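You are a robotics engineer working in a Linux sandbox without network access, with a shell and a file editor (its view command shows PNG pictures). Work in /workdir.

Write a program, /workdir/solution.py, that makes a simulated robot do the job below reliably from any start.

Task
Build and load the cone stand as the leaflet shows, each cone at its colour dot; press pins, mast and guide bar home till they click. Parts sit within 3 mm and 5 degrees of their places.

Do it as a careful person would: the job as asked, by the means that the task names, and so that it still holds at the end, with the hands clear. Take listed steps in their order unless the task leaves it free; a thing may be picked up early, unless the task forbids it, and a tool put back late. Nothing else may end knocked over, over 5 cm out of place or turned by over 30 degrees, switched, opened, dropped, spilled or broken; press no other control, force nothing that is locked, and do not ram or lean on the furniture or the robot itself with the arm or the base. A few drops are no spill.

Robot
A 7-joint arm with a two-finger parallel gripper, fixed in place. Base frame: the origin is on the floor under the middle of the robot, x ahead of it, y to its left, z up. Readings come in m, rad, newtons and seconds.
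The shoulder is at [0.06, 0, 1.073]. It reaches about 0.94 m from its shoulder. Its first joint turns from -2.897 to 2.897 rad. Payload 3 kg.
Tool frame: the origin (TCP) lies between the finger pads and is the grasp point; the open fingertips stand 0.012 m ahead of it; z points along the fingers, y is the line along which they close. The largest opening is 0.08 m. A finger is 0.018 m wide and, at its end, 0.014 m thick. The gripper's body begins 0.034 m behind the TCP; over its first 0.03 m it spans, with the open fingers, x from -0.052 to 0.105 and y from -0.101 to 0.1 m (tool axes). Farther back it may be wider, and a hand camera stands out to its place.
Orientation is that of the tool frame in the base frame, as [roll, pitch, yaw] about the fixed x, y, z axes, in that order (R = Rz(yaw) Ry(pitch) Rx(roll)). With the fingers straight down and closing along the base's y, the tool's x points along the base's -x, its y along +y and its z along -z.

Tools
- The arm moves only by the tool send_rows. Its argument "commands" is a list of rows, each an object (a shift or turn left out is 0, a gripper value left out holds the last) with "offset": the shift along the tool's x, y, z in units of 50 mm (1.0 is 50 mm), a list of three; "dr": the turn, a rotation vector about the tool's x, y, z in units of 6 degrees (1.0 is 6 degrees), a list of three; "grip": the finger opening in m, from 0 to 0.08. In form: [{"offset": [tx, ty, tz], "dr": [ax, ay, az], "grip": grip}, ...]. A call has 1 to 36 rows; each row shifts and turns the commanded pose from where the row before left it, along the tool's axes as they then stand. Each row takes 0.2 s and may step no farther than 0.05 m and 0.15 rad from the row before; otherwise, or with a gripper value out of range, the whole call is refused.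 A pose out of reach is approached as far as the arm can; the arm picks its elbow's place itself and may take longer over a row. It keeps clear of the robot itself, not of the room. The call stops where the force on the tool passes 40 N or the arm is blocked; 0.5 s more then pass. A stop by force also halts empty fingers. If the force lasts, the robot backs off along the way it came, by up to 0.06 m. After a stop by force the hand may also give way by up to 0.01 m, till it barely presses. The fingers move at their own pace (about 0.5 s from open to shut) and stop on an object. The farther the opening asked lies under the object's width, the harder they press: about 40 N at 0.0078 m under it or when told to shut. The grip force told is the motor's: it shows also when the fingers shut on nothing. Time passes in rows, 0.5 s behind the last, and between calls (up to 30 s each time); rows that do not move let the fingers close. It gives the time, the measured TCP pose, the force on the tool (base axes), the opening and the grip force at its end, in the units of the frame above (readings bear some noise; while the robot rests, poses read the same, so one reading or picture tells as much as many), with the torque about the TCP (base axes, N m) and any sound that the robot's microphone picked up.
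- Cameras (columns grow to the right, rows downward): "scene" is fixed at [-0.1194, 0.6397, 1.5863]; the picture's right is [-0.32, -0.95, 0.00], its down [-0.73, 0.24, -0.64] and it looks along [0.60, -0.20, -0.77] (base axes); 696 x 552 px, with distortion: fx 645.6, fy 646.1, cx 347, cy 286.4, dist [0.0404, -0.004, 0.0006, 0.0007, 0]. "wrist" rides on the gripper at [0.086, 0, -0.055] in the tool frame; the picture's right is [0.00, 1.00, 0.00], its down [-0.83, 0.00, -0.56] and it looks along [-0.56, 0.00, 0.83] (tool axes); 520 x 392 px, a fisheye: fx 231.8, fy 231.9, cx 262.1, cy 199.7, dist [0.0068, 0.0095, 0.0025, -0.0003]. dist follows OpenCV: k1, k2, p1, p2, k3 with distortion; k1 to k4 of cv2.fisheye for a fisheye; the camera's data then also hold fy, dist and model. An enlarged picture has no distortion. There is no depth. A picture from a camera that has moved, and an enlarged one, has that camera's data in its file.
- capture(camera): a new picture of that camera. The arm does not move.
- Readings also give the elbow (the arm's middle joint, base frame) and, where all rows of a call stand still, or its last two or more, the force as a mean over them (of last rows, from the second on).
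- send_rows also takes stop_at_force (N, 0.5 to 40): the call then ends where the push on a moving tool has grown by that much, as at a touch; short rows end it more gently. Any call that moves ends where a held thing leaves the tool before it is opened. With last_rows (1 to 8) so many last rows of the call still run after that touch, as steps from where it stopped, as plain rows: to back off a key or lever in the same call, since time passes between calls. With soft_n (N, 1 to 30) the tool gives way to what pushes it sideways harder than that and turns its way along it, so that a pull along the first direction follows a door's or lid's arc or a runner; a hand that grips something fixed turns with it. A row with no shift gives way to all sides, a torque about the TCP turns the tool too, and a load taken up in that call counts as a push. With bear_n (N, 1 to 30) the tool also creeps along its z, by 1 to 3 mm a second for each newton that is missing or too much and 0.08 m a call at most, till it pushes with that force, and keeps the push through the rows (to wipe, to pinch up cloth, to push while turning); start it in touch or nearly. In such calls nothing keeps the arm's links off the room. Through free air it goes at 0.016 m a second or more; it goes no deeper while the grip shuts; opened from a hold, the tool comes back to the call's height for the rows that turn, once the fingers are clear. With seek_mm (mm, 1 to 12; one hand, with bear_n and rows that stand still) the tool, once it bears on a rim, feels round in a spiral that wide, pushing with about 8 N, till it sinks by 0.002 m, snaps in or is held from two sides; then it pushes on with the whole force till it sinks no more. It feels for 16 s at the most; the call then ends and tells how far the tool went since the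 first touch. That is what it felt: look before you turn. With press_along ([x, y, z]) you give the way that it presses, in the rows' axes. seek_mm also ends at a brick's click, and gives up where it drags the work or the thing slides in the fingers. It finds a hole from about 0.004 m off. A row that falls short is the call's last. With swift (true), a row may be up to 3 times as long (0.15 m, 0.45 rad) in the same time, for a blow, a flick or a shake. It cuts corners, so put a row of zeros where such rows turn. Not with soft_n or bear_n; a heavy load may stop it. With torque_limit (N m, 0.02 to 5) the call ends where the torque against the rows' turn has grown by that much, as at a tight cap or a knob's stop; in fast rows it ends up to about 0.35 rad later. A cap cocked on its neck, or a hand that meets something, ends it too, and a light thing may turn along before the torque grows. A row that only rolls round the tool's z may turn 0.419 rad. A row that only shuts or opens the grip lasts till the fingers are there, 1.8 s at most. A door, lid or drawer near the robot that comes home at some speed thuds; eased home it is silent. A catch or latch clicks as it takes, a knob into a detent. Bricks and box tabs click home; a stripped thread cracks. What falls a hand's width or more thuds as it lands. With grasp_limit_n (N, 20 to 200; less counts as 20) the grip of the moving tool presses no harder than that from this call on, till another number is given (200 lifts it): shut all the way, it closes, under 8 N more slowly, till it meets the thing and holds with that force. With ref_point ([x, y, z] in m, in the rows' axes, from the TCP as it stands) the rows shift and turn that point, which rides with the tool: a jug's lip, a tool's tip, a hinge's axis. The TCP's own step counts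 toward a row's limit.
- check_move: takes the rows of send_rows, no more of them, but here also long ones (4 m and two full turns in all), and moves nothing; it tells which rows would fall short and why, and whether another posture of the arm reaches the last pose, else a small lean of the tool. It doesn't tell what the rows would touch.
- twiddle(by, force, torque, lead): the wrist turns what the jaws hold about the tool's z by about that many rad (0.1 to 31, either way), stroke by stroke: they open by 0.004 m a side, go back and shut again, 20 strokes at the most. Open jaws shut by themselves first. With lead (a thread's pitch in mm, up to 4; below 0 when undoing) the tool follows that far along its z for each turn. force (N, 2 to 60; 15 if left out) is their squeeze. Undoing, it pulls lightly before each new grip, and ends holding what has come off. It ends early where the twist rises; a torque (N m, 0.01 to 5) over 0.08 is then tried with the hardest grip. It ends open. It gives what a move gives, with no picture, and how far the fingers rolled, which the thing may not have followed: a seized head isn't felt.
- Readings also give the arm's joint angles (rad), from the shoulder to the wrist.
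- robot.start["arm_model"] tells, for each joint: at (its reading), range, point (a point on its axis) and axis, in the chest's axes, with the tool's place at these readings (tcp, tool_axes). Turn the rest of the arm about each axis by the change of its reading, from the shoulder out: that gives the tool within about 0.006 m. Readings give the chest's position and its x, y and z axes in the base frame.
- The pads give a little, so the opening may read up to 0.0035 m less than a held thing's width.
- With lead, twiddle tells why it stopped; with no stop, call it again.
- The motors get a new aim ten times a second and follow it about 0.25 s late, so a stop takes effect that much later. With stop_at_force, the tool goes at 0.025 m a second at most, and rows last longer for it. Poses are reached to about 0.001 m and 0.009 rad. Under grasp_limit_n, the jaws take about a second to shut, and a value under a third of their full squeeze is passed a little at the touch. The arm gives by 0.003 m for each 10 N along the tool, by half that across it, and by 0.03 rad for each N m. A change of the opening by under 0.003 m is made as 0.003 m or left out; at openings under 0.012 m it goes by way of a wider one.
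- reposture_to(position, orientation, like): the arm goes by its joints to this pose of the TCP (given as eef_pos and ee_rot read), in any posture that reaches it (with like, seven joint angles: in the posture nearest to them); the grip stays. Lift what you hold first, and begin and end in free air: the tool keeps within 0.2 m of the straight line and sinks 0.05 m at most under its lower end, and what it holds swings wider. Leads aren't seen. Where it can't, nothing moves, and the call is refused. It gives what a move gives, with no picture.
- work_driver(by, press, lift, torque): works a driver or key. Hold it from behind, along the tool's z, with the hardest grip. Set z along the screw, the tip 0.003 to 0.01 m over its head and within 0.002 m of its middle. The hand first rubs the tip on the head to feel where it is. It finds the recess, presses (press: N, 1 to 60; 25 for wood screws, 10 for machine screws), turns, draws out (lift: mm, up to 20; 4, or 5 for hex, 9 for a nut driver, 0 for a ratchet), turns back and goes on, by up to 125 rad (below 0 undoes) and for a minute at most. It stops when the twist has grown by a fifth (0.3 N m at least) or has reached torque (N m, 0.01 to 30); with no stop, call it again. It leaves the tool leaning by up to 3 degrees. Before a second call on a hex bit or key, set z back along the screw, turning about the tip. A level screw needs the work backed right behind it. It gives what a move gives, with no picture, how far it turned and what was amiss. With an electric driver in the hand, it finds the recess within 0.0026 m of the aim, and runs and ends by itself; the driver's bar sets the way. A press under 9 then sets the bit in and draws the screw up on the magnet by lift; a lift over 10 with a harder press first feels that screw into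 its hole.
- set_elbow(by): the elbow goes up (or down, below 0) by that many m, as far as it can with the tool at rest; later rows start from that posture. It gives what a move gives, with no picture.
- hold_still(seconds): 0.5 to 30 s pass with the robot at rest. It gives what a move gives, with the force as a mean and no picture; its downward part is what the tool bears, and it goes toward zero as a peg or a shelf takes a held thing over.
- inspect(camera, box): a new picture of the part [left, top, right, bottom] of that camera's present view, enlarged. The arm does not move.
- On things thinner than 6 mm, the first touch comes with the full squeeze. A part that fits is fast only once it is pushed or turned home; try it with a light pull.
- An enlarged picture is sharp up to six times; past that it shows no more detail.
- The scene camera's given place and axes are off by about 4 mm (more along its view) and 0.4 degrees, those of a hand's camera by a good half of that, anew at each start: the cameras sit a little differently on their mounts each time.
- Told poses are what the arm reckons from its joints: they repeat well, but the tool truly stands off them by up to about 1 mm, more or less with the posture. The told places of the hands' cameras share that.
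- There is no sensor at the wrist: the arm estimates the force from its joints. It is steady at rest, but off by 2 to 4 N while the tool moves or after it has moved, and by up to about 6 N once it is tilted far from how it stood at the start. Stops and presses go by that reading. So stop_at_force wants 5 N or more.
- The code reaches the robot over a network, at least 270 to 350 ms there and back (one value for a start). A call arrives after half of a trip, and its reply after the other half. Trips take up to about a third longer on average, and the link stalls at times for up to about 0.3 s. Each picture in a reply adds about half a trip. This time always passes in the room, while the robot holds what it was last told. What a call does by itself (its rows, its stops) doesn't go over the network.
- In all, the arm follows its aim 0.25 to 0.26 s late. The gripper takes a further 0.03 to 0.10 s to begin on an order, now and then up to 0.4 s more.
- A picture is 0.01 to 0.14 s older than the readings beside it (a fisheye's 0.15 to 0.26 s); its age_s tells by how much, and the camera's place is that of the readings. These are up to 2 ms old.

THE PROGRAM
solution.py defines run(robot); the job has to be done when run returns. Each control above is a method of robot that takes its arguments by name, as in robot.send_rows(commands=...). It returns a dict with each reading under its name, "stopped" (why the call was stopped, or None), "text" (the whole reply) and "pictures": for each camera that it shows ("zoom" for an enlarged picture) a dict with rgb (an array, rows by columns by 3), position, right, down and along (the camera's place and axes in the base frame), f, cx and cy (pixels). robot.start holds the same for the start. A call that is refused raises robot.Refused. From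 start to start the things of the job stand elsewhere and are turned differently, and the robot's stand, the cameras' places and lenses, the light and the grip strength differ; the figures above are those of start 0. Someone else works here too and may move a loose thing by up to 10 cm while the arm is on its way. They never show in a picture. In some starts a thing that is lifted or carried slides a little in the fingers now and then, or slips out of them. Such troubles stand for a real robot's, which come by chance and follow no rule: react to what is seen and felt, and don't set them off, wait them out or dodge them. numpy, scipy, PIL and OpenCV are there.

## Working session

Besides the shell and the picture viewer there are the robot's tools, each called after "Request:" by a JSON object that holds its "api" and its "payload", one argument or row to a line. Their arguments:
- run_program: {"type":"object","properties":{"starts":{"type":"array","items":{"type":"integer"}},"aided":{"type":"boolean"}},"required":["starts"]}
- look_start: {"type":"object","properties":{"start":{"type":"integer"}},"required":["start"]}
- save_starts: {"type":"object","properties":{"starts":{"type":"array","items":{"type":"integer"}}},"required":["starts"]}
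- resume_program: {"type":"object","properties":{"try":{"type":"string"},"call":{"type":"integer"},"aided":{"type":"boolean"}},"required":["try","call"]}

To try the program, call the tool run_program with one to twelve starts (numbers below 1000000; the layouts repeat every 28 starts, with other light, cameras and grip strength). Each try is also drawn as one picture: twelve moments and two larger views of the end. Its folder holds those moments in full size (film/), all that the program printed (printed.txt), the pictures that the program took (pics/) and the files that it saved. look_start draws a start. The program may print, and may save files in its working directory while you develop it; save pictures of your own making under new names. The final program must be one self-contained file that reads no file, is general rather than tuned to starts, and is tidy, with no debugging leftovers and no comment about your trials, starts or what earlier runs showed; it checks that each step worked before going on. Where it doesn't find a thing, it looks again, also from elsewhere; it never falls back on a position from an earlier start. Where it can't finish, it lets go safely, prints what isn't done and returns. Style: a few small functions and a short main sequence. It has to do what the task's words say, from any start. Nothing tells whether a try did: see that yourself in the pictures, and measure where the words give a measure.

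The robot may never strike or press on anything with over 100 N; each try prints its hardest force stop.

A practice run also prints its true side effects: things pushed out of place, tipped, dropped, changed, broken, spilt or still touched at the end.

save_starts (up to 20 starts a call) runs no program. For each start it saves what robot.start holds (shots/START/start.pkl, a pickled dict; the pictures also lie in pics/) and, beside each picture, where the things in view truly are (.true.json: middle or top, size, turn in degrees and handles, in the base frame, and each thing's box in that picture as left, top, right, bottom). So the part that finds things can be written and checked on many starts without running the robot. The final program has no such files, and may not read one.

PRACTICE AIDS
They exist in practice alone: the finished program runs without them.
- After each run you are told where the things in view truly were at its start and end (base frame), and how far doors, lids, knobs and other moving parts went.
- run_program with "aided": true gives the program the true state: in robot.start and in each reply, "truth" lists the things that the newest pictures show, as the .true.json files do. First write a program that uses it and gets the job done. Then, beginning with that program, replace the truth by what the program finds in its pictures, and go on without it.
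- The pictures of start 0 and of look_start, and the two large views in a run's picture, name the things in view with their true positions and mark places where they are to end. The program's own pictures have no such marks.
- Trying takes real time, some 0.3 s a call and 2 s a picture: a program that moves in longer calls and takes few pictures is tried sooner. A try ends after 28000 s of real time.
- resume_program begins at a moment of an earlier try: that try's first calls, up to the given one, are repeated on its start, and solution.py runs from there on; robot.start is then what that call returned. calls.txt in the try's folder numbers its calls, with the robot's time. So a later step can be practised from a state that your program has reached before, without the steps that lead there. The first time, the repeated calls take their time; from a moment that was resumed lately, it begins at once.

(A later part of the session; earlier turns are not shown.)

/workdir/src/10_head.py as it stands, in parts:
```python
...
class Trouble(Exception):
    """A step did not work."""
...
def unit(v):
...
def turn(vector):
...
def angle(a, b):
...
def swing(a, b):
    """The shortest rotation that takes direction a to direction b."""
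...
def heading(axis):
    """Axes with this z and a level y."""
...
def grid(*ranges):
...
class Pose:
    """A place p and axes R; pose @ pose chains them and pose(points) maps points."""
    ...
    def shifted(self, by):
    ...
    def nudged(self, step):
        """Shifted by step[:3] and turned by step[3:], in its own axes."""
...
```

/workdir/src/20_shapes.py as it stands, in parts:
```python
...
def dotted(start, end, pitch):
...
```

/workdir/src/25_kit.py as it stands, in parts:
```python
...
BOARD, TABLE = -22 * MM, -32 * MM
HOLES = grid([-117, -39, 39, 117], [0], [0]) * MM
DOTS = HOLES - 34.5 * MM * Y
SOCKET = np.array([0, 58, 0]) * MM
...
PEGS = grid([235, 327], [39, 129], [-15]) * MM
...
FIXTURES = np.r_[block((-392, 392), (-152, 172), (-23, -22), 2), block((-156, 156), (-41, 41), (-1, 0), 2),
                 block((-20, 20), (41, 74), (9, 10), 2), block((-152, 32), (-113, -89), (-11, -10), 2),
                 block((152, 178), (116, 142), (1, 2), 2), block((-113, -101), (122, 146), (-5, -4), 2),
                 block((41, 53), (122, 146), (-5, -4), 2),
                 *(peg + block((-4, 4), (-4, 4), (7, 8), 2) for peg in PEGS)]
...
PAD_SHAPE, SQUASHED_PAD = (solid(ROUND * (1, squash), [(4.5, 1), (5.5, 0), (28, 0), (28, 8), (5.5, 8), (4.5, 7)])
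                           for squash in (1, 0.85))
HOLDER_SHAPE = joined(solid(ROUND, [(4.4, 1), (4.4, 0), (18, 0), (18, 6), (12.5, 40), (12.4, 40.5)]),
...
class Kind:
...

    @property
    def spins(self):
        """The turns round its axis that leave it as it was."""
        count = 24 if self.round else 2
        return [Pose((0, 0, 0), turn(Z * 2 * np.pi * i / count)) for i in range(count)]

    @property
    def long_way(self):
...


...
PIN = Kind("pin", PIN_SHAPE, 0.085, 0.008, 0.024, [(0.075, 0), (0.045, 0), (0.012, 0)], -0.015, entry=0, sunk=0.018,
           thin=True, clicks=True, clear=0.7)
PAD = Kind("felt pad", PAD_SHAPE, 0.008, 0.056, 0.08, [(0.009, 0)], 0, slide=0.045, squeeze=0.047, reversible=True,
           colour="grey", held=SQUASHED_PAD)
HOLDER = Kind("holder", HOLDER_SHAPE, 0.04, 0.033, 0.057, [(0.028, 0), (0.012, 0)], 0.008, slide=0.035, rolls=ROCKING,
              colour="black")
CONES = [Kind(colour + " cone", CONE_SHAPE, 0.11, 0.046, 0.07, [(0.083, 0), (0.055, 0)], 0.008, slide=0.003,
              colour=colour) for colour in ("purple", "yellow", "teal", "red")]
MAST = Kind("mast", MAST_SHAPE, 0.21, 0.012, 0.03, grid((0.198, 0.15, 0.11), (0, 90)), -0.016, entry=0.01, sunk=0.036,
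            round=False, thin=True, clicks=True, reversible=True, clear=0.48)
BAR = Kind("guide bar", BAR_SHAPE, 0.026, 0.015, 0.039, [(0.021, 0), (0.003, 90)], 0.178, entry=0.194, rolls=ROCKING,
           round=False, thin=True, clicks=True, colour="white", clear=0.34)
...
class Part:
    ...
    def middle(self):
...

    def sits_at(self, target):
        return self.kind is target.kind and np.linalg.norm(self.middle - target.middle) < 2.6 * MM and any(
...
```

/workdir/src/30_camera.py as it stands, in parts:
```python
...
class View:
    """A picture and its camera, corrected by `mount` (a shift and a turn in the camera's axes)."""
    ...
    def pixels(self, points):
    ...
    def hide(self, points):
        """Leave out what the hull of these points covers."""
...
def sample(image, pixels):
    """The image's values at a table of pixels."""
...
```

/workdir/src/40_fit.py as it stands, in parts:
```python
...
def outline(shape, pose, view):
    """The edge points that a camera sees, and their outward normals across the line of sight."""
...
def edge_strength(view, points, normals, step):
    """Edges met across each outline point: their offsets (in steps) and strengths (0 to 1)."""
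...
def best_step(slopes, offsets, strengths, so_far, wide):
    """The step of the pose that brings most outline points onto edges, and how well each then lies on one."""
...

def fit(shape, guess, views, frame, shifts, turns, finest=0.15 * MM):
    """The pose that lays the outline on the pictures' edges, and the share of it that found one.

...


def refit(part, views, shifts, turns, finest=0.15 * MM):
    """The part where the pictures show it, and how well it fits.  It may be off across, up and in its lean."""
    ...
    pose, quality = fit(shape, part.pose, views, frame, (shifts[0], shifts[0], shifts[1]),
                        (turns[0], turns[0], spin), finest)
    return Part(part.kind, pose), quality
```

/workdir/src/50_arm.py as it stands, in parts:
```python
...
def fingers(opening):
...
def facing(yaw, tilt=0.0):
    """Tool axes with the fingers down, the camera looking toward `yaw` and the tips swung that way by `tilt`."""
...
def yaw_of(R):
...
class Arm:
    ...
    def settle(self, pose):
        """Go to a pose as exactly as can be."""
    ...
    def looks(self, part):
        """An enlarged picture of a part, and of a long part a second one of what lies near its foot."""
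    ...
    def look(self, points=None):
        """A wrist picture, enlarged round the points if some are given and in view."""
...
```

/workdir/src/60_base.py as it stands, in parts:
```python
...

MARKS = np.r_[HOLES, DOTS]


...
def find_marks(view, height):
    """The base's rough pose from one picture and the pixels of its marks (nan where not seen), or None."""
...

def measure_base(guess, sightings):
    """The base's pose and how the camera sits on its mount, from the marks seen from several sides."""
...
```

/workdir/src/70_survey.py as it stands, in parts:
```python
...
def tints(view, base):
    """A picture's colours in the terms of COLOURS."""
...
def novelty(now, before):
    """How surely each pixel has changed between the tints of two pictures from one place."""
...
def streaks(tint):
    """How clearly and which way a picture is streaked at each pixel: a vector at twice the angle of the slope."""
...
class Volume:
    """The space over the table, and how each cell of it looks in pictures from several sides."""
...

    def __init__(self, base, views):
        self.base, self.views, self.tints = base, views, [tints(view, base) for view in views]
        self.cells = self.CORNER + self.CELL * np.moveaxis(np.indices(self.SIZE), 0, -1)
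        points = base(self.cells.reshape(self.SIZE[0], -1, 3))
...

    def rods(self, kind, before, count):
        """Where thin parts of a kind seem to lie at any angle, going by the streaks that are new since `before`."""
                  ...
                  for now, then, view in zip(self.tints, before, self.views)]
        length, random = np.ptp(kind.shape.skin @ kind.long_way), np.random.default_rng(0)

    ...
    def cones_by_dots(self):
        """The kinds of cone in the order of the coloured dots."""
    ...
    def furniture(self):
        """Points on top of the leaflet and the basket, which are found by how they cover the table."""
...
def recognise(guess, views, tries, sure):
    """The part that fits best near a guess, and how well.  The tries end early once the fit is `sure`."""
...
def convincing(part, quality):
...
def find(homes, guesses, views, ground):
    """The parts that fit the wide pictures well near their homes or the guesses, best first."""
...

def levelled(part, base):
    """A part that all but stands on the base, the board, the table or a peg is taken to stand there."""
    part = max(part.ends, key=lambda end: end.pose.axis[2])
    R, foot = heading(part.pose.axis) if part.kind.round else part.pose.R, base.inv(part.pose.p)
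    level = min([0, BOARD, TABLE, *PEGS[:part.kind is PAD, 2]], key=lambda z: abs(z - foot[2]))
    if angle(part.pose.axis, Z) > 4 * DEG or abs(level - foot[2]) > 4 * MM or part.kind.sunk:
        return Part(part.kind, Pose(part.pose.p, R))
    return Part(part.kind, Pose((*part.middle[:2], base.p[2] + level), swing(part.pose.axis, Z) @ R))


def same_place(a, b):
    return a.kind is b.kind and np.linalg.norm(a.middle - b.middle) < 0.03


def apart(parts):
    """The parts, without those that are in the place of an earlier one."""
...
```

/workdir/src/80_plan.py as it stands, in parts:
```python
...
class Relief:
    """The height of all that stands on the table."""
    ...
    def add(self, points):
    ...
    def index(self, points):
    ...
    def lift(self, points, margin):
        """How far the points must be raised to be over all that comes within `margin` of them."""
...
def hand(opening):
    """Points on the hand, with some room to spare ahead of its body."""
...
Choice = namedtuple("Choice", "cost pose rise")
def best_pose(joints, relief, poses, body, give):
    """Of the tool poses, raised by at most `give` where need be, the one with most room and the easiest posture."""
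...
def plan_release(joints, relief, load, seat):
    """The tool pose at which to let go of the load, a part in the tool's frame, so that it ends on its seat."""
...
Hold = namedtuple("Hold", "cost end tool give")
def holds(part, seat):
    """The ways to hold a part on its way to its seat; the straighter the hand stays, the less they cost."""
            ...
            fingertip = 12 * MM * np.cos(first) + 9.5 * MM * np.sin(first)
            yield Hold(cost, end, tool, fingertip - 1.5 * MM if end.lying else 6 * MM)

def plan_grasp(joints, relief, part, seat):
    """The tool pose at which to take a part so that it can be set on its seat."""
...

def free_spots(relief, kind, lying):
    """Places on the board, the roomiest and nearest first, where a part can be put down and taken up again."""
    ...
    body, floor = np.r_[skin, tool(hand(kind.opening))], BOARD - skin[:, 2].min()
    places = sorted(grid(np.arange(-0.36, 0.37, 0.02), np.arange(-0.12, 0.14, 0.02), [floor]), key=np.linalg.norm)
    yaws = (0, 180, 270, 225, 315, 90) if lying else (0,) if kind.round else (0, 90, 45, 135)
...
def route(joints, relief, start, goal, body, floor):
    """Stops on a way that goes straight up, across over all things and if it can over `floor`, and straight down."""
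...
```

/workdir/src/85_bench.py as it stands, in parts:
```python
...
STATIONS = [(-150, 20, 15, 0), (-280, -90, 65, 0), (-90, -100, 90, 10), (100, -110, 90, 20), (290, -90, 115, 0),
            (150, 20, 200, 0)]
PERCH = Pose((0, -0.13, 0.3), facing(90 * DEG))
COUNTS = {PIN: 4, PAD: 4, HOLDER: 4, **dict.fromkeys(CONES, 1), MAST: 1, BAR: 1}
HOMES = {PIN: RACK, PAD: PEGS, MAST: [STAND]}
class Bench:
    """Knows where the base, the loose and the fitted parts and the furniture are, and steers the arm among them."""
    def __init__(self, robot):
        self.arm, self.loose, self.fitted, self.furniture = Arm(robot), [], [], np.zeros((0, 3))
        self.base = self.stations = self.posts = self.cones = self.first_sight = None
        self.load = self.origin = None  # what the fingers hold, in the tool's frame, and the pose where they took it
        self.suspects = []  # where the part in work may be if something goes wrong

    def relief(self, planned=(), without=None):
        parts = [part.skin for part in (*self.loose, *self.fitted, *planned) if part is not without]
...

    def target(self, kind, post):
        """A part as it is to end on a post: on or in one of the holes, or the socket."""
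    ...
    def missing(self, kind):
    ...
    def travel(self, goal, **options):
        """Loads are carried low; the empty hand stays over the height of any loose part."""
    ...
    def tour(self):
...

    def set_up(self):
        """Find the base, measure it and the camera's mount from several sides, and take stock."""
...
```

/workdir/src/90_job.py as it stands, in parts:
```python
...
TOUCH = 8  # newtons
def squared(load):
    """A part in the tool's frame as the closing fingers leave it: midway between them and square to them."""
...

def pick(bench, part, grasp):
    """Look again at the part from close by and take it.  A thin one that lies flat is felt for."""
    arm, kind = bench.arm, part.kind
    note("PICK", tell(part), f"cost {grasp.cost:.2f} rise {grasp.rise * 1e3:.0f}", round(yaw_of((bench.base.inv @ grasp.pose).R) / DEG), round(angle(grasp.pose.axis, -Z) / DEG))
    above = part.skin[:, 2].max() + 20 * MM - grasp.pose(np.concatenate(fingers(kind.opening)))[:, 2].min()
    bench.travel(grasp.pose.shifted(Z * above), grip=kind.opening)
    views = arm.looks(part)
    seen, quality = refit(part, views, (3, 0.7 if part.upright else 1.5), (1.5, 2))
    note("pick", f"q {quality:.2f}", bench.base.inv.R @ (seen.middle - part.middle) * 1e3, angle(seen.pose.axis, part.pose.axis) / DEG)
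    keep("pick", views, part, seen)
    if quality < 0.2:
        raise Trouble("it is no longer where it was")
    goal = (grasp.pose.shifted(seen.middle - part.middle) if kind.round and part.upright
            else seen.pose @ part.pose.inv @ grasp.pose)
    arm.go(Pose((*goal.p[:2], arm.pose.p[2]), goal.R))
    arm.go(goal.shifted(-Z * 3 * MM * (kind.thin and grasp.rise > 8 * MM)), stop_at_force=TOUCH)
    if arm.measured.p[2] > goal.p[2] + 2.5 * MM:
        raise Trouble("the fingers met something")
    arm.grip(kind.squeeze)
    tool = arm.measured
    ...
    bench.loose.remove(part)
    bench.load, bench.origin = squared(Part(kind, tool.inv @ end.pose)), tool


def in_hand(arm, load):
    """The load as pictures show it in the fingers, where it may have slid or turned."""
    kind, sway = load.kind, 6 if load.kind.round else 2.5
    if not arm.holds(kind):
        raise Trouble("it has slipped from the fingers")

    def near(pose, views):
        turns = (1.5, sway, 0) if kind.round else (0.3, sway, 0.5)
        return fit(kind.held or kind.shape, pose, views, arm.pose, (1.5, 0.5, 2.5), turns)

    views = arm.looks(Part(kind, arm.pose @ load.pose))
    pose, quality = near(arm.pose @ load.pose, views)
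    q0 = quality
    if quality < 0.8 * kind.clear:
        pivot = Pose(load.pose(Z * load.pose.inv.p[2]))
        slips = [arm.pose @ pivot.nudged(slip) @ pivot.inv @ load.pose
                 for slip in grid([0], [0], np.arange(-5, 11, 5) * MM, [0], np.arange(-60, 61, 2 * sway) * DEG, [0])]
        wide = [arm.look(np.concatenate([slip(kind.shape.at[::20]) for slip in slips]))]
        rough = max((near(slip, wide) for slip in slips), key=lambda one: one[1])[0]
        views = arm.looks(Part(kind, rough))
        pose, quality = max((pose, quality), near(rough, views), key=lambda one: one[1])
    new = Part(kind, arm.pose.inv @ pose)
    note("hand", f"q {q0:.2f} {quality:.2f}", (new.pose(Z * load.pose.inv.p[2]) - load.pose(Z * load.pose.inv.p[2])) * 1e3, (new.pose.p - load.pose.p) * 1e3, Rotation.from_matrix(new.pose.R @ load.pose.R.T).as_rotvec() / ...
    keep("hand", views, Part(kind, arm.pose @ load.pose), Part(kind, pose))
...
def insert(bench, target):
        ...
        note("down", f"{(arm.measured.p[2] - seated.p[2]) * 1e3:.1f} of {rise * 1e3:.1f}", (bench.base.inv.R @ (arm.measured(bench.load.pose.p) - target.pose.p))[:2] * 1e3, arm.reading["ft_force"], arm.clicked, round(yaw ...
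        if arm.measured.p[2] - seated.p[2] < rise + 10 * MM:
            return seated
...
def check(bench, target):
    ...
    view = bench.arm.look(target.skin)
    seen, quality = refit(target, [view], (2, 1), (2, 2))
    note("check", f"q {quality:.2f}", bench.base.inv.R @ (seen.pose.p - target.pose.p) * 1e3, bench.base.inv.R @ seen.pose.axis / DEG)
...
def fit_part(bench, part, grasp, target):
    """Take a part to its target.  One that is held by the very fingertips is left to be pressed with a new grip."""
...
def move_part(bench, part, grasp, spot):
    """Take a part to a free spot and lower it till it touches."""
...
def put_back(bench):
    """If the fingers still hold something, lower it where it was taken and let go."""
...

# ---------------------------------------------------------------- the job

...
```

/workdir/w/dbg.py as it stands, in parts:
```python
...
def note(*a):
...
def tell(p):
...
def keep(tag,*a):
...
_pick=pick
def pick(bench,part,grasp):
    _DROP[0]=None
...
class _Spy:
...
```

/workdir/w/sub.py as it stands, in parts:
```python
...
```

```bash
cd /workdir && cp -r src old/src_017 && cat > /tmp/e.py <<'E'
exec(open('w/sub.py').read())
sub('src/25_kit.py',[("for squash in (1, 0.85))","for squash in (1, 0.865))"),
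("""    def sits_at(self, target):""","""    @property
    def core(self):
        \"\"\"Points on a line through the part, the long way.\"\"\"
        skin, way = self.skin, self.pose.R @ self.kind.long_way
        return skin.mean(0) + np.outer(np.linspace(-0.45, 0.45, 31), way) * np.ptp(skin @ way)

    def sits_at(self, target):""")])
sub('src/40_fit.py',[(("def fit(shape","def refit"),'''def descend(shape, guess, views, frame, spread, finest):
    """Step from coarse edges to fine ones; the pose reached, and the share of the outline that lies on an edge."""
    local, total = frame.inv @ guess, np.zeros(6)
    sway = np.linalg.norm(np.cross(local(shape.at)[::7, None], np.diag(spread[3:])), axis=2).max()
    pitch = max(np.linalg.norm(spread[:3]) + sway, 4 * finest) / 6
    for stage, pitch in enumerate([pitch, *np.geomspace(pitch, finest, 2 + int(np.log2(max(pitch / finest, 1))))]):
        now, found = frame.nudged(total * spread), []
        for view in views:
            at, normal = outline(shape, now @ local, view)
            if len(at):
                slopes = np.c_[normal @ now.R, np.cross(at - now.p, normal) @ now.R] * spread / pitch
                found.append((slopes, *edge_strength(view, at, normal, pitch)))
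        if sum(len(one[0]) for one in found) < 20:
            return guess, 0.0
        step, on_edge = best_step(*map(np.concatenate, zip(*found)), total, stage < 2)
        total = total + step
    return frame.nudged(total * spread) @ local, float(on_edge.sum() / (len(on_edge) + 30))


def fit(shape, guess, views, frame, shifts, turns, finest=0.15 * MM, tries=0):
    """The pose that lays the outline on the pictures' edges, and how well it does.

    The guess may be off by about `shifts` (mm) along and `turns` (degrees) round the axes of `frame`.
    Further tries set out from near the guess and from near the best pose so far.
    """
    spread, random = np.r_[np.multiply(shifts, MM), np.multiply(turns, DEG)], np.random.default_rng(0)
    best = descend(shape, guess, views, frame, spread, finest)
    for number in range(tries):
        start = frame.nudged(random.normal(size=6) * spread * 0.7 * (number > 0)) @ frame.inv @ (guess, best[0])[number % 2]
        best = max(best, descend(shape, start, views, frame, 0.4 * spread, finest), key=lambda one: one[1])
    return best


'''),
("def refit(part, views, shifts, turns, finest=0.15 * MM):","def refit(part, views, shifts, turns, finest=0.15 * MM, tries=0):"),
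("(turns[0], turns[0], spin), finest)","(turns[0], turns[0], spin), finest, tries)")])

sub('src/60_base.py',[("def measure_base(",'''def base_guesses(arm):
    """Rough poses of the base: from the scene camera, then from both cameras as the arm swings over the table."""
    start, views = arm.pose, [View(arm.robot.start["pictures"]["scene"])]
    for bearing in (20, 50, 80, -10, -40, None):
        yield from (found[0] for found in (find_marks(view, BASE_HEIGHT) for view in views) if found)
        if bearing is not None:
            arm.go(Pose((0, 0, 0), turn(Z * bearing * DEG)) @ Pose(start.p + 0.05 * X, facing(0)))
            views = [View(arm.robot.capture(camera="scene")["pictures"]["scene"]),
                     arm.look(arm.pose(grid((-0.2, 0.05), (-0.2, 0.2), [0.25])))]


def measure_base('''),("MARKS = np.r_[HOLES, DOTS]","MARKS = np.r_[HOLES, DOTS]\nBASE_HEIGHT = 0.77  # roughly; the spacing of the marks tells it exactly")])

sub('src/70_survey.py',[
("""    def __init__(self, base, views):
        self.base, self.views, self.tints = base, views, [tints(view, base) for view in views]
""","""    def __init__(self, base, views, before=()):
        self.base, self.views, self.tints = base, views, [tints(view, base) for view in views]
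        self.changes = [novelty(now, then) for now, then in zip(self.tints, before)]
"""),
(("    def rods(","        length, random"),'''    def newness(self, part):
        """How much the pictures have changed where they show a part."""
        return np.mean([sample(change, view.pixels(part.skin[None, ::5])) for change, view in zip(self.changes, self.views)])

    def rods(self, kind, count):
        """Where thin parts of a kind seem to lie at any angle, going by the streaks that are new."""
        images = [streaks(tint) * (change * (view.hidden == 0))[..., None]
                  for tint, change, view in zip(self.tints, self.changes, self.views)]
'''),
(("def levelled(","def same_place"),'''def levelled(part, base):
    """A part that all but stands or lies on the base, the board, the table or a peg is taken to do so."""
    part = max(part.ends, key=lambda end: end.pose.axis[2])
    kind, axis = part.kind, part.pose.axis
    R = heading(axis) if kind.round else part.pose.R
    for rest in (Z, axis * (1, 1, 0))[:1 + bool(kind.sunk)]:
        if angle(axis, rest) < 4 * DEG and not (kind.sunk and rest is Z):
            R = swing(axis, rest) @ R
    part = Part(kind, Pose(part.middle, R) @ Pose(-Z * kind.length / 2))
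    gaps = np.array([0, BOARD, TABLE, *PEGS[:kind is PAD, 2]]) - base.inv(part.skin)[:, 2].min()
    gap = min(gaps, key=abs)
    return Part(kind, part.pose.shifted(Z * gap)) if abs(gap) < 4 * MM and not (kind.sunk and not part.lying) else part


''')])

sub('src/80_plan.py',[
("""            yield Hold(cost, end, tool, fingertip - 1.5 * MM if end.lying else 6 * MM)""",
"""            yield Hold(cost, end, tool, fingertip - 1.5 * MM if end.lying and (kind.thin or seat.lying) else 6 * MM)"""),
("np.arange(-0.36, 0.37, 0.02), np.arange(-0.12, 0.14, 0.02)","np.arange(-0.36, 0.37, 0.03), np.arange(-0.12, 0.14, 0.03)"),
("def free_spots(",'''def plan_push(joints, relief, part, shift):
    """The tool pose from which shut fingers can push a lying part by a shift.  They may all but brush a wall."""
    way, skin, tips = unit(shift), part.skin, np.concatenate(fingers(0))
    tail = skin[skin @ way < (skin @ way).min() + 3 * MM]
    tail = np.r_[tail[:, :2].mean(0), tail[:, 2].min()]
    body = np.r_[HAND, tips - 3.5 * MM * np.sign(tips) * (1, 1, 0)]
    for aside, (tilt, yaw) in itertools.product(np.array([0, 2, -2, 4, -4, 6, -6, 8, -8]) * MM,
                                                grid((0, 10, -10), range(0, 360, 90)) * DEG):
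        R = facing(np.arctan2(way[1], way[0]) + yaw, tilt)
        front = tips[tips[:, 2] > 9 * MM - part.kind.width / 2] @ R.T
        pose = Pose(tail + np.cross(Z, way) * aside - way * ((front @ way).max() + 7 * MM) - Z * front[:, 2].min(), R)
        swept = np.concatenate(body + dotted(0 * shift, shift + way * 7 * MM, 6 * MM)[:, None] @ R)
        choice = best_pose(joints, relief, [pose], np.r_[body, swept], 3 * MM)
        if choice.pose:
            return choice.pose
    return None


def free_spots(''')])

sub('src/85_bench.py',[
("""        self.base = self.stations = self.posts = self.cones = self.first_sight = None
""","""        self.base = self.stations = self.posts = self.first_sight = None
        self.jobs = []  # what is still to be fitted, in the leaflet's order: a kind of part and its post
"""),
(("    def relief(","    def target"),'''    def relief(self, planned=(), without=()):
        parts = [part.skin for part in (*self.loose, *self.fitted) if part not in without]
        return Relief(self.base, np.concatenate([self.base(FIXTURES), self.furniture, *parts, *(part.skin for part in planned)]))

'''),
(("    def set_up(",None),'''    def measure(self, guess):
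        """Measure the base and the camera's mount from several sides; the wide pictures, or None if it is not there."""
        self.base, sightings, views = guess, [], []
        self.stations = [guess @ Pose(np.array([x, y, 250]) * MM, facing(yaw * DEG, tilt * DEG))
                         for x, y, yaw, tilt in STATIONS]
        for _ in self.tour():
            views.append(self.arm.look())
            close = self.arm.look(guess(grid((-0.14, 0.14), (-0.05, 0.02), [0])))
            sightings += [(close, found[1]) for found in [find_marks(close, guess.p[2])] if found]
        if len(sightings) < 3:
            return None
        self.base, self.arm.mount, error = measure_base(guess, sightings)
        note("base", self.base.p * 1e3, len(sightings), error * 1e3)
        for view in views:
            view.pose = view.told.nudged(self.arm.mount)
        return views if error < 1.5 * MM else None

    def take_stock(self):
        """Find the base, the furniture and the parts, and list the jobs."""
        views = next(filter(None, map(self.measure, base_guesses(self.arm))), None)
        if not views:
            raise Trouble("the base is not to be found")
        keep("survey", views, self.base)
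        volume, ground = Volume(self.base, views), self.relief()
        self.furniture, self.first_sight = volume.furniture(), volume.tints
        self.posts = [self.base @ Pose(place) for place in (*HOLES, SOCKET)]
        self.jobs = [(kind, post) for kinds in ([PIN] * 4, [PAD] * 4, [HOLDER] * 4, volume.cones_by_dots())
                     for post, kind in enumerate(kinds)] + [(MAST, 4), (BAR, 4)]
        for kind, count in COUNTS.items():
            homes = [Part(kind, self.base @ Pose(home)) for home in HOMES.get(kind, [])]
            guesses = volume.guesses(kind, count + 1) if kind.colour else []
            self.loose += find(homes, guesses, views, ground)[:count]
        note("stock", *map(tell, self.loose))
        if any(map(self.missing, COUNTS)):
            self.search()

    def search(self):
        """Look over the table again, and then closely at each place where a missing part may be."""
        views = [self.arm.look() for _ in self.tour()]
        keep("survey", views, self.base, self.loose, self.fitted, self.suspects)
        guesses = self.suspects + [part for part in self.loose if part not in self.suspects
                                   and not convincing(*refit(part, views, (1.5, 1), (1, 1), 0.4 * MM))]
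        self.loose = [part for part in self.loose if part not in guesses]
        for view, part in itertools.product(views, self.loose + self.fitted):
            view.hide(part.skin)
        volume = Volume(self.base, views, self.first_sight)
        for kind in filter(self.missing, COUNTS):
            count = self.missing(kind) + 2
            guesses += volume.rods(kind, count) if kind.thin else volume.guesses(kind, count, (0, BOARD, TABLE))
        close = zip(*[[self.arm.look(guess.skin) for guess in guesses] for _ in self.tour()])
        close = list(close)
        keep("close", guesses, close)
        found = [recognise(guess, views, 30, 0.8 * guess.kind.clear) for guess, views in zip(guesses, close)]
        found = [(part, quality * self.credit(part, volume)) for part, quality in found]
        note("found", *[f"\\n      {tell(guess)} -> {tell(part)} {quality:.2f}" for guess, (part, quality) in zip(guesses, found)])
        for part, quality in sorted(found, key=lambda one: -one[1]):
            known = any(same_place(part, other) for other in self.loose + self.fitted)
            if quality > 0.3 * part.kind.clear and self.missing(part.kind) and not known:
                self.loose.append(levelled(part, self.base))

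    def credit(self, part, volume):
        """Straight edges can pass for a thin part, so one that has fallen over has to be new and to rest on something."""
        if not part.kind.thin or abs(part.pose.axis[2]) > 0.995:
            return 1
        buried = Relief(self.base, self.base(FIXTURES)).lift(part.core[15:16], 0) > 2 * MM
        return 1.2 * volume.newness(part) * (not buried and self.relief().lift(part.core, 0) > -part.kind.width - MM)


''')])

sub('src/90_job.py',[
(("def pick(","    arm.go(Pose((*goal.p[:2]"),'''def pick(bench, part, grasp):
    """Look again at the part from close by and take it; False if it proves to lie the other way round."""
    arm, kind = bench.arm, part.kind
    note("PICK", tell(part), f"cost {grasp.cost:.2f} rise {grasp.rise * 1e3:.0f}", round(yaw_of((bench.base.inv @ grasp.pose).R) / DEG), round(angle(grasp.pose.axis, -Z) / DEG))
    above = part.skin[:, 2].max() + 20 * MM - grasp.pose(np.concatenate(fingers(kind.opening)))[:, 2].min()
    bench.travel(grasp.pose.shifted(Z * above), grip=kind.opening)
    views = arm.looks(part)
    seen, quality = refit(part, views, (3, 0.7), (1.5, 2), tries=6)
    note("pick", f"q {quality:.2f}", bench.base.inv.R @ (seen.middle - part.middle) * 1e3, angle(seen.pose.axis, part.pose.axis) / DEG)
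    keep("pick", views, part, seen)
    if quality < 0.2:
        raise Trouble("it is no longer where it was")
    if kind is PIN and not part.upright and refit(seen.flipped, views, (3, 0.7), (1.5, 2), tries=6)[1] > quality + 0.02:
        note("FLIP")
        part.pose = levelled(seen.flipped, bench.base).pose
        return False
    goal = (grasp.pose.shifted(seen.middle - part.middle) if kind.round and part.upright
            else seen.pose @ part.pose.inv @ grasp.pose)
'''),
("""tool.inv @ end.pose)), tool
""","""tool.inv @ end.pose)), tool
    return True
"""),
(("def in_hand(","    new = Part(kind, arm.pose.inv"),'''def in_hand(arm, load):
    """The load as pictures show it in the fingers, where it may have slid or turned."""
    kind, sway, pivot = load.kind, 6 if load.kind.round else 2.5, Pose(load.pose(Z * load.pose.inv.p[2]))
    if not arm.holds(kind):
        raise Trouble("it has slipped from the fingers")

    def near(pose, views, tries):
        shifts = (0.1 if kind.held else 1.5, 0.5, 3)  # the size of what is squashed does not tell how far off it is
        turns = (1.5, sway, 0) if kind.round else (0.3, sway, 0.5)
        frame = arm.pose @ Pose(pivot.p, turn(Y * np.arctan(load.pose.axis[0] / load.pose.axis[2]) * bool(kind.held)))
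        return fit(kind.held or kind.shape, pose, views, frame, shifts, turns, tries=tries)

    views = arm.looks(Part(kind, arm.pose @ load.pose))
    pose, quality = near(arm.pose @ load.pose, views, 12)
    q0 = quality
    if quality < 0.8 * kind.clear:
        slips = [arm.pose @ pivot.nudged(slip) @ pivot.inv @ load.pose
                 for slip in grid([0], [0], np.arange(-5, 11, 5) * MM, [0], np.arange(-60, 61, 2 * sway) * DEG, [0])]
        wide = [arm.look(np.concatenate([slip(kind.shape.at[::20]) for slip in slips]))]
        rough = max((near(slip, wide, 0) for slip in slips), key=lambda one: one[1])[0]
        views = arm.looks(Part(kind, rough))
        pose, quality = max((pose, quality), near(rough, views, 12), key=lambda one: one[1])
'''),
("< rise + 10 * MM:","< kind.slide + 12 * MM:"),
("refit(target, [view], (2, 1), (2, 2))","refit(target, [view], (2, 1), (2, 2), tries=6)"),
("""    pick(bench, part, grasp)
    seated""","""    if not pick(bench, part, grasp):
        return
    seated"""),
("""    pick(bench, part, grasp)
    hover""","""    if not pick(bench, part, grasp):
        return
    hover"""),
(("# ---------------------------------------------------------------- the job",None),'''# ---------------------------------------------------------------- making room

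def onward(bench, part, place):
    """The grasp that would take a loose part from some place to its target, once that is due."""
    due = [kind for kind, _ in bench.jobs].index(part.kind)
    *earlier, target = [bench.target(*job) for job in bench.jobs[:due + 1]]
    return plan_grasp(bench.arm.joints, bench.relief([*earlier, place], without=[part]), place, target)


def within_reach(bench, part, without):
    """A grasp that would lift a part from where it is if some others were gone."""
    return plan_grasp(bench.arm.joints, bench.relief([part], without), part, part).pose


def set_aside(bench, part, keep_clear=np.zeros((0, 3))):
    """Move a part to a free spot from which it can go on, standing if that can be done."""
    room = bench.relief([bench.target(*job) for job in bench.jobs if job[0] is not BAR], without=[part])
    room.add(keep_clear)
    for lying in [False] * (not part.kind.sunk) + [True] * (part.kind not in (PAD, BAR)):
        for spot in itertools.islice(free_spots(room, part.kind, lying), 12 if lying else 5):
            grasp = plan_grasp(bench.arm.joints, bench.relief(), part, spot)
            if grasp.pose and onward(bench, part, spot).cost < (8 if lying else 2):
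                move_part(bench, part, grasp, spot)
                return True
    return False


def push(bench, part, start, shift):
    """Push a part along with shut fingers, and see where it went."""
    arm, bench.suspects = bench.arm, [part, Part(part.kind, part.pose.shifted(shift))]
    note("PUSH", tell(part), bench.base.inv.R @ shift * 1e3, (bench.base.inv @ start).p * 1e3, round(yaw_of((bench.base.inv @ start).R) / DEG), round(angle(start.axis, -Z) / DEG))
    bench.travel(start.shifted(Z * 0.04), grip=0)
    arm.look(part.skin)
    arm.settle(start.shifted(Z * 0.04))
    if arm.go(start, stop_at_force=TOUCH):
        arm.go(start.shifted(shift + unit(shift) * 7 * MM), stop_at_force=TOUCH)
    note("pushed", (bench.base.inv @ arm.measured).p * 1e3, arm.reading["stopped"])
    arm.go(arm.pose.shifted(Z * 0.03 - unit(shift) * 4 * MM))
    bench.search()


def shove(bench, part):
    """Push a part that lies too near a wall or a post lengthwise to where the fingers get round it."""
    relief, along = bench.relief(without=[part]), unit((part.core[-1] - part.core[0]) * (1, 1, 0))
    ways = [sign * way for way in (bench.base.R[:, 0], along) if abs(way @ along) > 0.75 for sign in (1, -1)]
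    for distance, way in itertools.product(np.arange(0.04, 0.3, 0.02), ways):
        moved, core = Part(part.kind, part.pose.shifted(way * distance)), part.core[3:-3]
        clear = relief.lift(np.concatenate(dotted(core, core + way * distance, 3 * MM)), 0) < 0
        level = abs(relief.lift(moved.middle[None], 0) - relief.lift(part.middle[None], 0)) < 2 * MM
        if clear and level and within_reach(bench, moved, [part]):
            start = plan_push(bench.arm.joints, relief, part, way * distance)
            if start:
                push(bench, part, start, way * distance)
                return True
    return False


def unblock(bench, part):
    """Set aside the loose part that keeps the hand from this one."""
    others = sorted(bench.loose, key=lambda other: np.linalg.norm(other.middle - part.middle))[1:8]
    for count, other in enumerate(others, 1):
        grasp = within_reach(bench, part, others[:count])
        if grasp:
            return set_aside(bench, other, grasp(hand(part.kind.opening)))
    return False


def make_way(bench, parts):
    """Help on one of some parts that cannot go straight to their targets."""
    stuck = [part for part in parts if not within_reach(bench, part, [])]
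    if not (any(set_aside(bench, part) for part in parts if part not in stuck)
            or any(shove(bench, part) for part in stuck if not part.upright) or any(unblock(bench, part) for part in stuck)):
        bench.suspects = parts
        raise Trouble("it is not in sight and within reach")


# ---------------------------------------------------------------- the job

def book(bench, jobs):
    """Strike a job from the list if its part sits at its place and, where it has to, has clicked."""
    for part, (kind, post) in itertools.product(bench.loose, jobs):
        if part.sits_at(bench.target(kind, post)) and (bench.arm.clicked or not kind.clicks):
            bench.loose.remove(part)
            bench.fitted.append(part)
            bench.jobs.remove((kind, post))
            bench.arm.clicked = False
            if kind.sunk:
                bench.posts[post] = max(part.ends, key=lambda end: end.pose.axis[2]).pose @ Pose(-Z * kind.seat)
            return True
    return False


def install(bench, jobs):
    """Work on the handiest of some jobs.  A part that has fallen on the base would be in the way, so it goes first."""
    targets, relief = [bench.target(*job) for job in jobs], bench.relief()
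    parts = [part for part in bench.loose if part.kind in dict(jobs)]
    parts = [part for part in parts if (np.abs(bench.base.inv(part.core)[:, :2]) < (0.15, 0.03)).all(1).any()] or parts
    plans = [(part, plan_grasp(bench.arm.joints, relief, part, target), target) for part in parts
             for target in [min((one for one in targets if one.kind is part.kind), key=lambda one: not same_place(part, one))]]
    part, grasp, target = min(plans, key=lambda plan: plan[1].cost, default=(None, Choice(np.inf, None, 0), None))
    if grasp.pose:
        fit_part(bench, part, grasp, target)
    else:
        make_way(bench, parts)


def advance(bench):
    """Take one step; True if a job is done.  The cones and the mast would shut the guide bar in, so it is freed first."""
    jobs = [job for job in bench.jobs if job[0].shape is bench.jobs[0][0].shape]
    if book(bench, jobs):
        return True
    bars = [part for part in bench.loose if part.kind is BAR]
    if len(jobs) == 4 and jobs[0][0] in CONES and any(onward(bench, bar, bar).cost > 2.5 for bar in bars):
        make_way(bench, bars)
    else:
        install(bench, jobs)
    return False


def do_next_job(bench):
    """Keep at it till one more part is fitted.  After any trouble the hand is emptied and the table searched."""
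    troubles, upset = [], False
    for _ in range(20):
        try:
            if upset:
                put_back(bench)
                bench.search()
            upset = False
            if advance(bench):
                return
        except Trouble as trouble:
            note("TROUBLE", trouble)
            troubles, upset = [*troubles, str(trouble)], True
            if len(troubles) > 7 or troubles.count(str(trouble)) > 3:
                break
    raise Trouble(f"{bench.jobs[0][0].name}: " + "; ".join(dict.fromkeys(troubles or ["it does not go home"])))


def run(robot):
    bench = Bench(robot)
    try:
        bench.take_stock()
        while bench.jobs:
            do_next_job(bench)
        bench.travel(bench.base @ PERCH)
        print("The stand is built and loaded.")
    except Trouble as trouble:
        put_back(bench)
        print(f"Stopped ({trouble}). Not fitted:", ", ".join(kind.name for kind, _ in bench.jobs) or "see above")
''')])
E
python /tmp/e.py && cat w/t33.py && ./build.sh w/dbg.py && python -c "import solution"
```

```text
# offline: stock and the whole plan, with moves that always work
exec(open('w/dev.py').read())
start=pickle.load(open('shots/0/start.pkl','rb'))
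def fake(bench,part,grasp,seat):
    J=bench.arm.joints; rel=bench.relief(); g=grasp.pose
    route(J,rel,bench.arm.pose,g,hand(.08),0.1)
    end=min(part.ends,key=lambda e:np.linalg.norm(e.pose(Z*part.kind.grips[0][0])-g.p))
    load=squared(Part(part.kind,g.inv@end.pose)); bench.loose.remove(part); rel=bench.relief()
    r=plan_release(J,rel,load,seat); route(J,rel,g,r.pose,np.r_[hand(part.kind.width),load.skin],TABLE); bench.arm.pose=r.pose
    d=lambda c:f'yaw{yaw_of((bench.base.inv@c.pose).R)/DEG:.0f} tilt{angle(c.pose.axis,-Z)/DEG:.0f} up{c.rise*1e3:.0f}'
    if grasp.cost>1.5 or not any(same_place(seat,bench.target(part.kind,i)) for i in range(5)): print('  ',tell(part),'->',tell(seat),'c%.1f'%grasp.cost,d(grasp),'|',d(r),'%.0fs'%(time.time()-t0))
    bench.loose.append(Part(seat.kind,seat.pose)); bench.arm.clicked=np.linalg.norm(load.pose.inv.p[:2])<6*MM
fit_part=move_part=fake
def plan_all(b):
    global t0; t0=time.time()
    Bench.set_up=Bench.search=lambda s:None; Bench.travel=lambda s,g:None
    B=Bench; globals()['Bench']=lambda r:b
    run(None); globals()['Bench']=B
if __name__=='__main__':
  for n in map(int,sys.argv[1:]):
    V,base,mount,err,S=survey(n); vs=[V[f'fish{i}'] for i in range(6)]; BASE[0]=base
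    class R: pass
    r=R(); r.start=start; b=Bench(r); b.base=base; b.posts=[base@Pose(p) for p in (*HOLES,SOCKET)]
    note=lambda *a:None
    t0=time.time(); b.take_stock(Volume(base,vs)); print(n,len(b.loose),'%.0fs'%(time.time()-t0),[tell(p) for p in b.loose if not p.upright])
    plan_all(b)
```

```bash
cd /workdir && cat > /tmp/e.py <<'E'
exec(open('w/sub.py').read())
sub('src/70_survey.py',[(("    for rest in (Z, axis","    part = Part(kind, Pose(part.middle, R)"),'''    rest = axis * (1, 1, 0) if kind.sunk else Z
    if angle(axis, rest) < 4 * DEG:
        R = swing(axis, rest) @ R
'''),("and not (kind.sunk and not part.lying) else","and (part.lying or not kind.sunk) else")])
sub('src/80_plan.py',[("tail[:, 2].min()]","max(tail[:, 2].min(), skin[:, 2].max() - 35 * MM)]")])
E
python /tmp/e.py; cat > w/t33.py <<'E'
# offline: stock and the whole plan, with moves that always work
exec(open('w/dev.py').read())
import os
start=pickle.load(open('shots/0/start.pkl','rb')); LOG=[]
def fake(bench,part,grasp,seat):
    J=bench.arm.joints; rel=bench.relief(); g=grasp.pose
    route(J,rel,bench.arm.pose,g,hand(.08),0.1)
    end=min(part.ends,key=lambda e:np.linalg.norm(e.pose(Z*part.kind.grips[0][0])-g.p))
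    load=squared(Part(part.kind,g.inv@end.pose)); bench.loose.remove(part); rel=bench.relief()
    r=plan_release(J,rel,load,seat); route(J,rel,g,r.pose,np.r_[hand(part.kind.width),load.skin],TABLE); bench.arm.pose=r.pose
    d=lambda c:f'yaw{yaw_of((bench.base.inv@c.pose).R)/DEG:.0f} tilt{angle(c.pose.axis,-Z)/DEG:.0f} up{c.rise*1e3:.0f}'
    if grasp.cost>1.5 or not any(same_place(seat,bench.target(part.kind,i)) for i in range(5)): LOG.append(f'{tell(part)}->{tell(seat)} c{grasp.cost:.1f} {d(grasp)} | {d(r)}')
    bench.loose.append(Part(seat.kind,seat.pose)); bench.arm.clicked=np.linalg.norm(load.pose.inv.p[:2])<6*MM
fit_part=move_part=fake
def push(bench,part,start,shift):
    LOG.append(f'push {tell(part)} by {np.round(bench.base.inv.R@shift*1e3)} yaw{yaw_of((bench.base.inv@start).R)/DEG:.0f} tilt{angle(start.axis,-Z)/DEG:.0f}')
    part.pose=part.pose.shifted(shift)
def _search(s): raise Trouble('search')
Bench.search=_search; Bench.travel=lambda s,g:None
note=lambda *a:None
def stocked(n):
    class R: pass
    r=R(); r.start=start; b=Bench(r); f=f'w/stock{n}.pkl'
    if not os.path.exists(f):
        V,base,mount,err,S=survey(n); vs=[V[f'fish{i}'] for i in range(6)]; BASE[0]=b.base=base
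        b.measure=lambda g:vs; globals()['base_guesses']=lambda arm:[base]
        b.take_stock()
        pickle.dump(((base.p,base.R),b.furniture,[(p.kind.name,p.pose.p,p.pose.R) for p in b.loose],[(k.name,i) for k,i in b.jobs]),open(f,'wb'))
    base,b.furniture,loose,jobs=pickle.load(open(f,'rb')); BASE[0]=b.base=Pose(*base)
    b.loose=[Part(KINDS[k],Pose(p,R)) for k,p,R in loose]; b.jobs=[(KINDS[k],i) for k,i in jobs]; b.posts=[b.base@Pose(p) for p in (*HOLES,SOCKET)]
    return b
def finish(b,until=0):
    try:
        while len(b.jobs)>until:
            for _ in range(20):
                if advance(b): break
            else: return 'LOOP'
        return 'ok'
    except Trouble as t: return f'FAIL {b.jobs[0][0].name} {t}'
if __name__=='__main__' and sys.argv[0].endswith('t33.py'):
  for n in map(int,sys.argv[1:]):
    t0=time.time(); b=stocked(n); LOG.clear(); print(n,len(b.loose),[tell(p) for p in b.loose if not p.upright],finish(b),'%.0fs'%(time.time()-t0),*['\n    '+l for l in LOG],flush=True)
E
export OMP_NUM_THREADS=1; python w/t33.py 28 29 30 31 33 > /tmp/o1 2>&1 & python w/t33.py 36 37 40 41 > /tmp/o2 2>&1; wait; cat /tmp/o1 /tmp/o2
```

```text
28 18 [] ok 15s 
    felt(328,128,-11|0^132)->felt(117,0,4|0^-0) c1.6 yaw42 tilt10 up0 | yaw120 tilt10 up31 
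    guid(-29,135,-9|0^-0)->guid(210,-120,-9|0^-0) c0.5 yaw180 tilt0 up0 | yaw0 tilt0 up0
29 18 [] ok 17s 
    felt(328,128,-11|0^109)->felt(117,0,4|0^0) c1.5 yaw64 tilt10 up0 | yaw120 tilt10 up31 
    guid(-18,157,-9|0^5)->guid(210,-120,-9|0^0) c2.4 yaw5 tilt10 up0 | yaw-0 tilt0 up0 
    red(-355,161,33|0^-171)->red(117,0,63|0^0) c5.9 yaw112 tilt50 up0 | yaw150 tilt50 up0
30 18 [] ok 16s 
    guid(-29,135,-9|0^-0)->guid(210,-120,-9|0^-0) c0.2 yaw180 tilt0 up0 | yaw0 tilt0 up0
31 18 ['hold(285,-159,-7|21^-91)'] ok 16s 
    guid(-29,136,-9|0^-0)->guid(210,-120,-9|0^-0) c0.6 yaw180 tilt0 up0 | yaw0 tilt0 up0
33 18 [] ok 22s 
    mast(166,128,83|0^-176)->mast(180,-90,-16|90^0) c5.3 yaw-1 tilt40 up0 | yaw-0 tilt50 up11 
    guid(-30,135,-9|0^0)->guid(300,-0,-9|0^45) c0.7 yaw-180 tilt0 up0 | yaw45 tilt0 up0 
    mast(180,-90,-16|90^0)->mast(-0,58,89|0^0) c5.1 yaw-0 tilt40 up11 | yaw180 tilt50 up0
36 18 ['hold(431,-115,-16|99^-11)'] ok 18s 
    hold(431,-115,-16|99^-11)->hold(117,0,28|0^0) c5.1 yaw-11 tilt49 up3 | yaw180 tilt50 up0 
    guid(-29,134,-9|0^0)->guid(210,-120,-9|0^-0) c0.7 yaw-180 tilt0 up0 | yaw0 tilt0 up0
37 18 ['hold(434,-101,-16|98^-4)'] ok 16s 
    hold(434,-101,-16|98^-4)->hold(117,-0,28|0^180) c5.0 yaw-4 tilt48 up2 | yaw165 tilt50 up0 
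    guid(-28,135,-9|0^-0)->guid(210,-120,-9|0^-0) c0.2 yaw180 tilt0 up0 | yaw0 tilt0 up0
40 18 [] ok 17s 
    felt(235,129,-11|0^-111)->felt(39,0,4|0^0) c1.9 yaw144 tilt10 up0 | yaw165 tilt10 up31 
    felt(328,129,-11|0^160)->felt(117,0,4|0^0) c1.8 yaw70 tilt20 up1 | yaw105 tilt20 up31 
    guid(-8,153,-9|0^13)->guid(210,-120,-9|0^0) c2.3 yaw13 tilt10 up0 | yaw-0 tilt0 up0
41 18 ['hold(405,69,-7|23^-2)'] ok 17s 
    guid(-29,135,-9|0^-0)->guid(210,-120,-9|0^0) c1.8 yaw-0 tilt10 up0 | yaw-0 tilt0 up0
```

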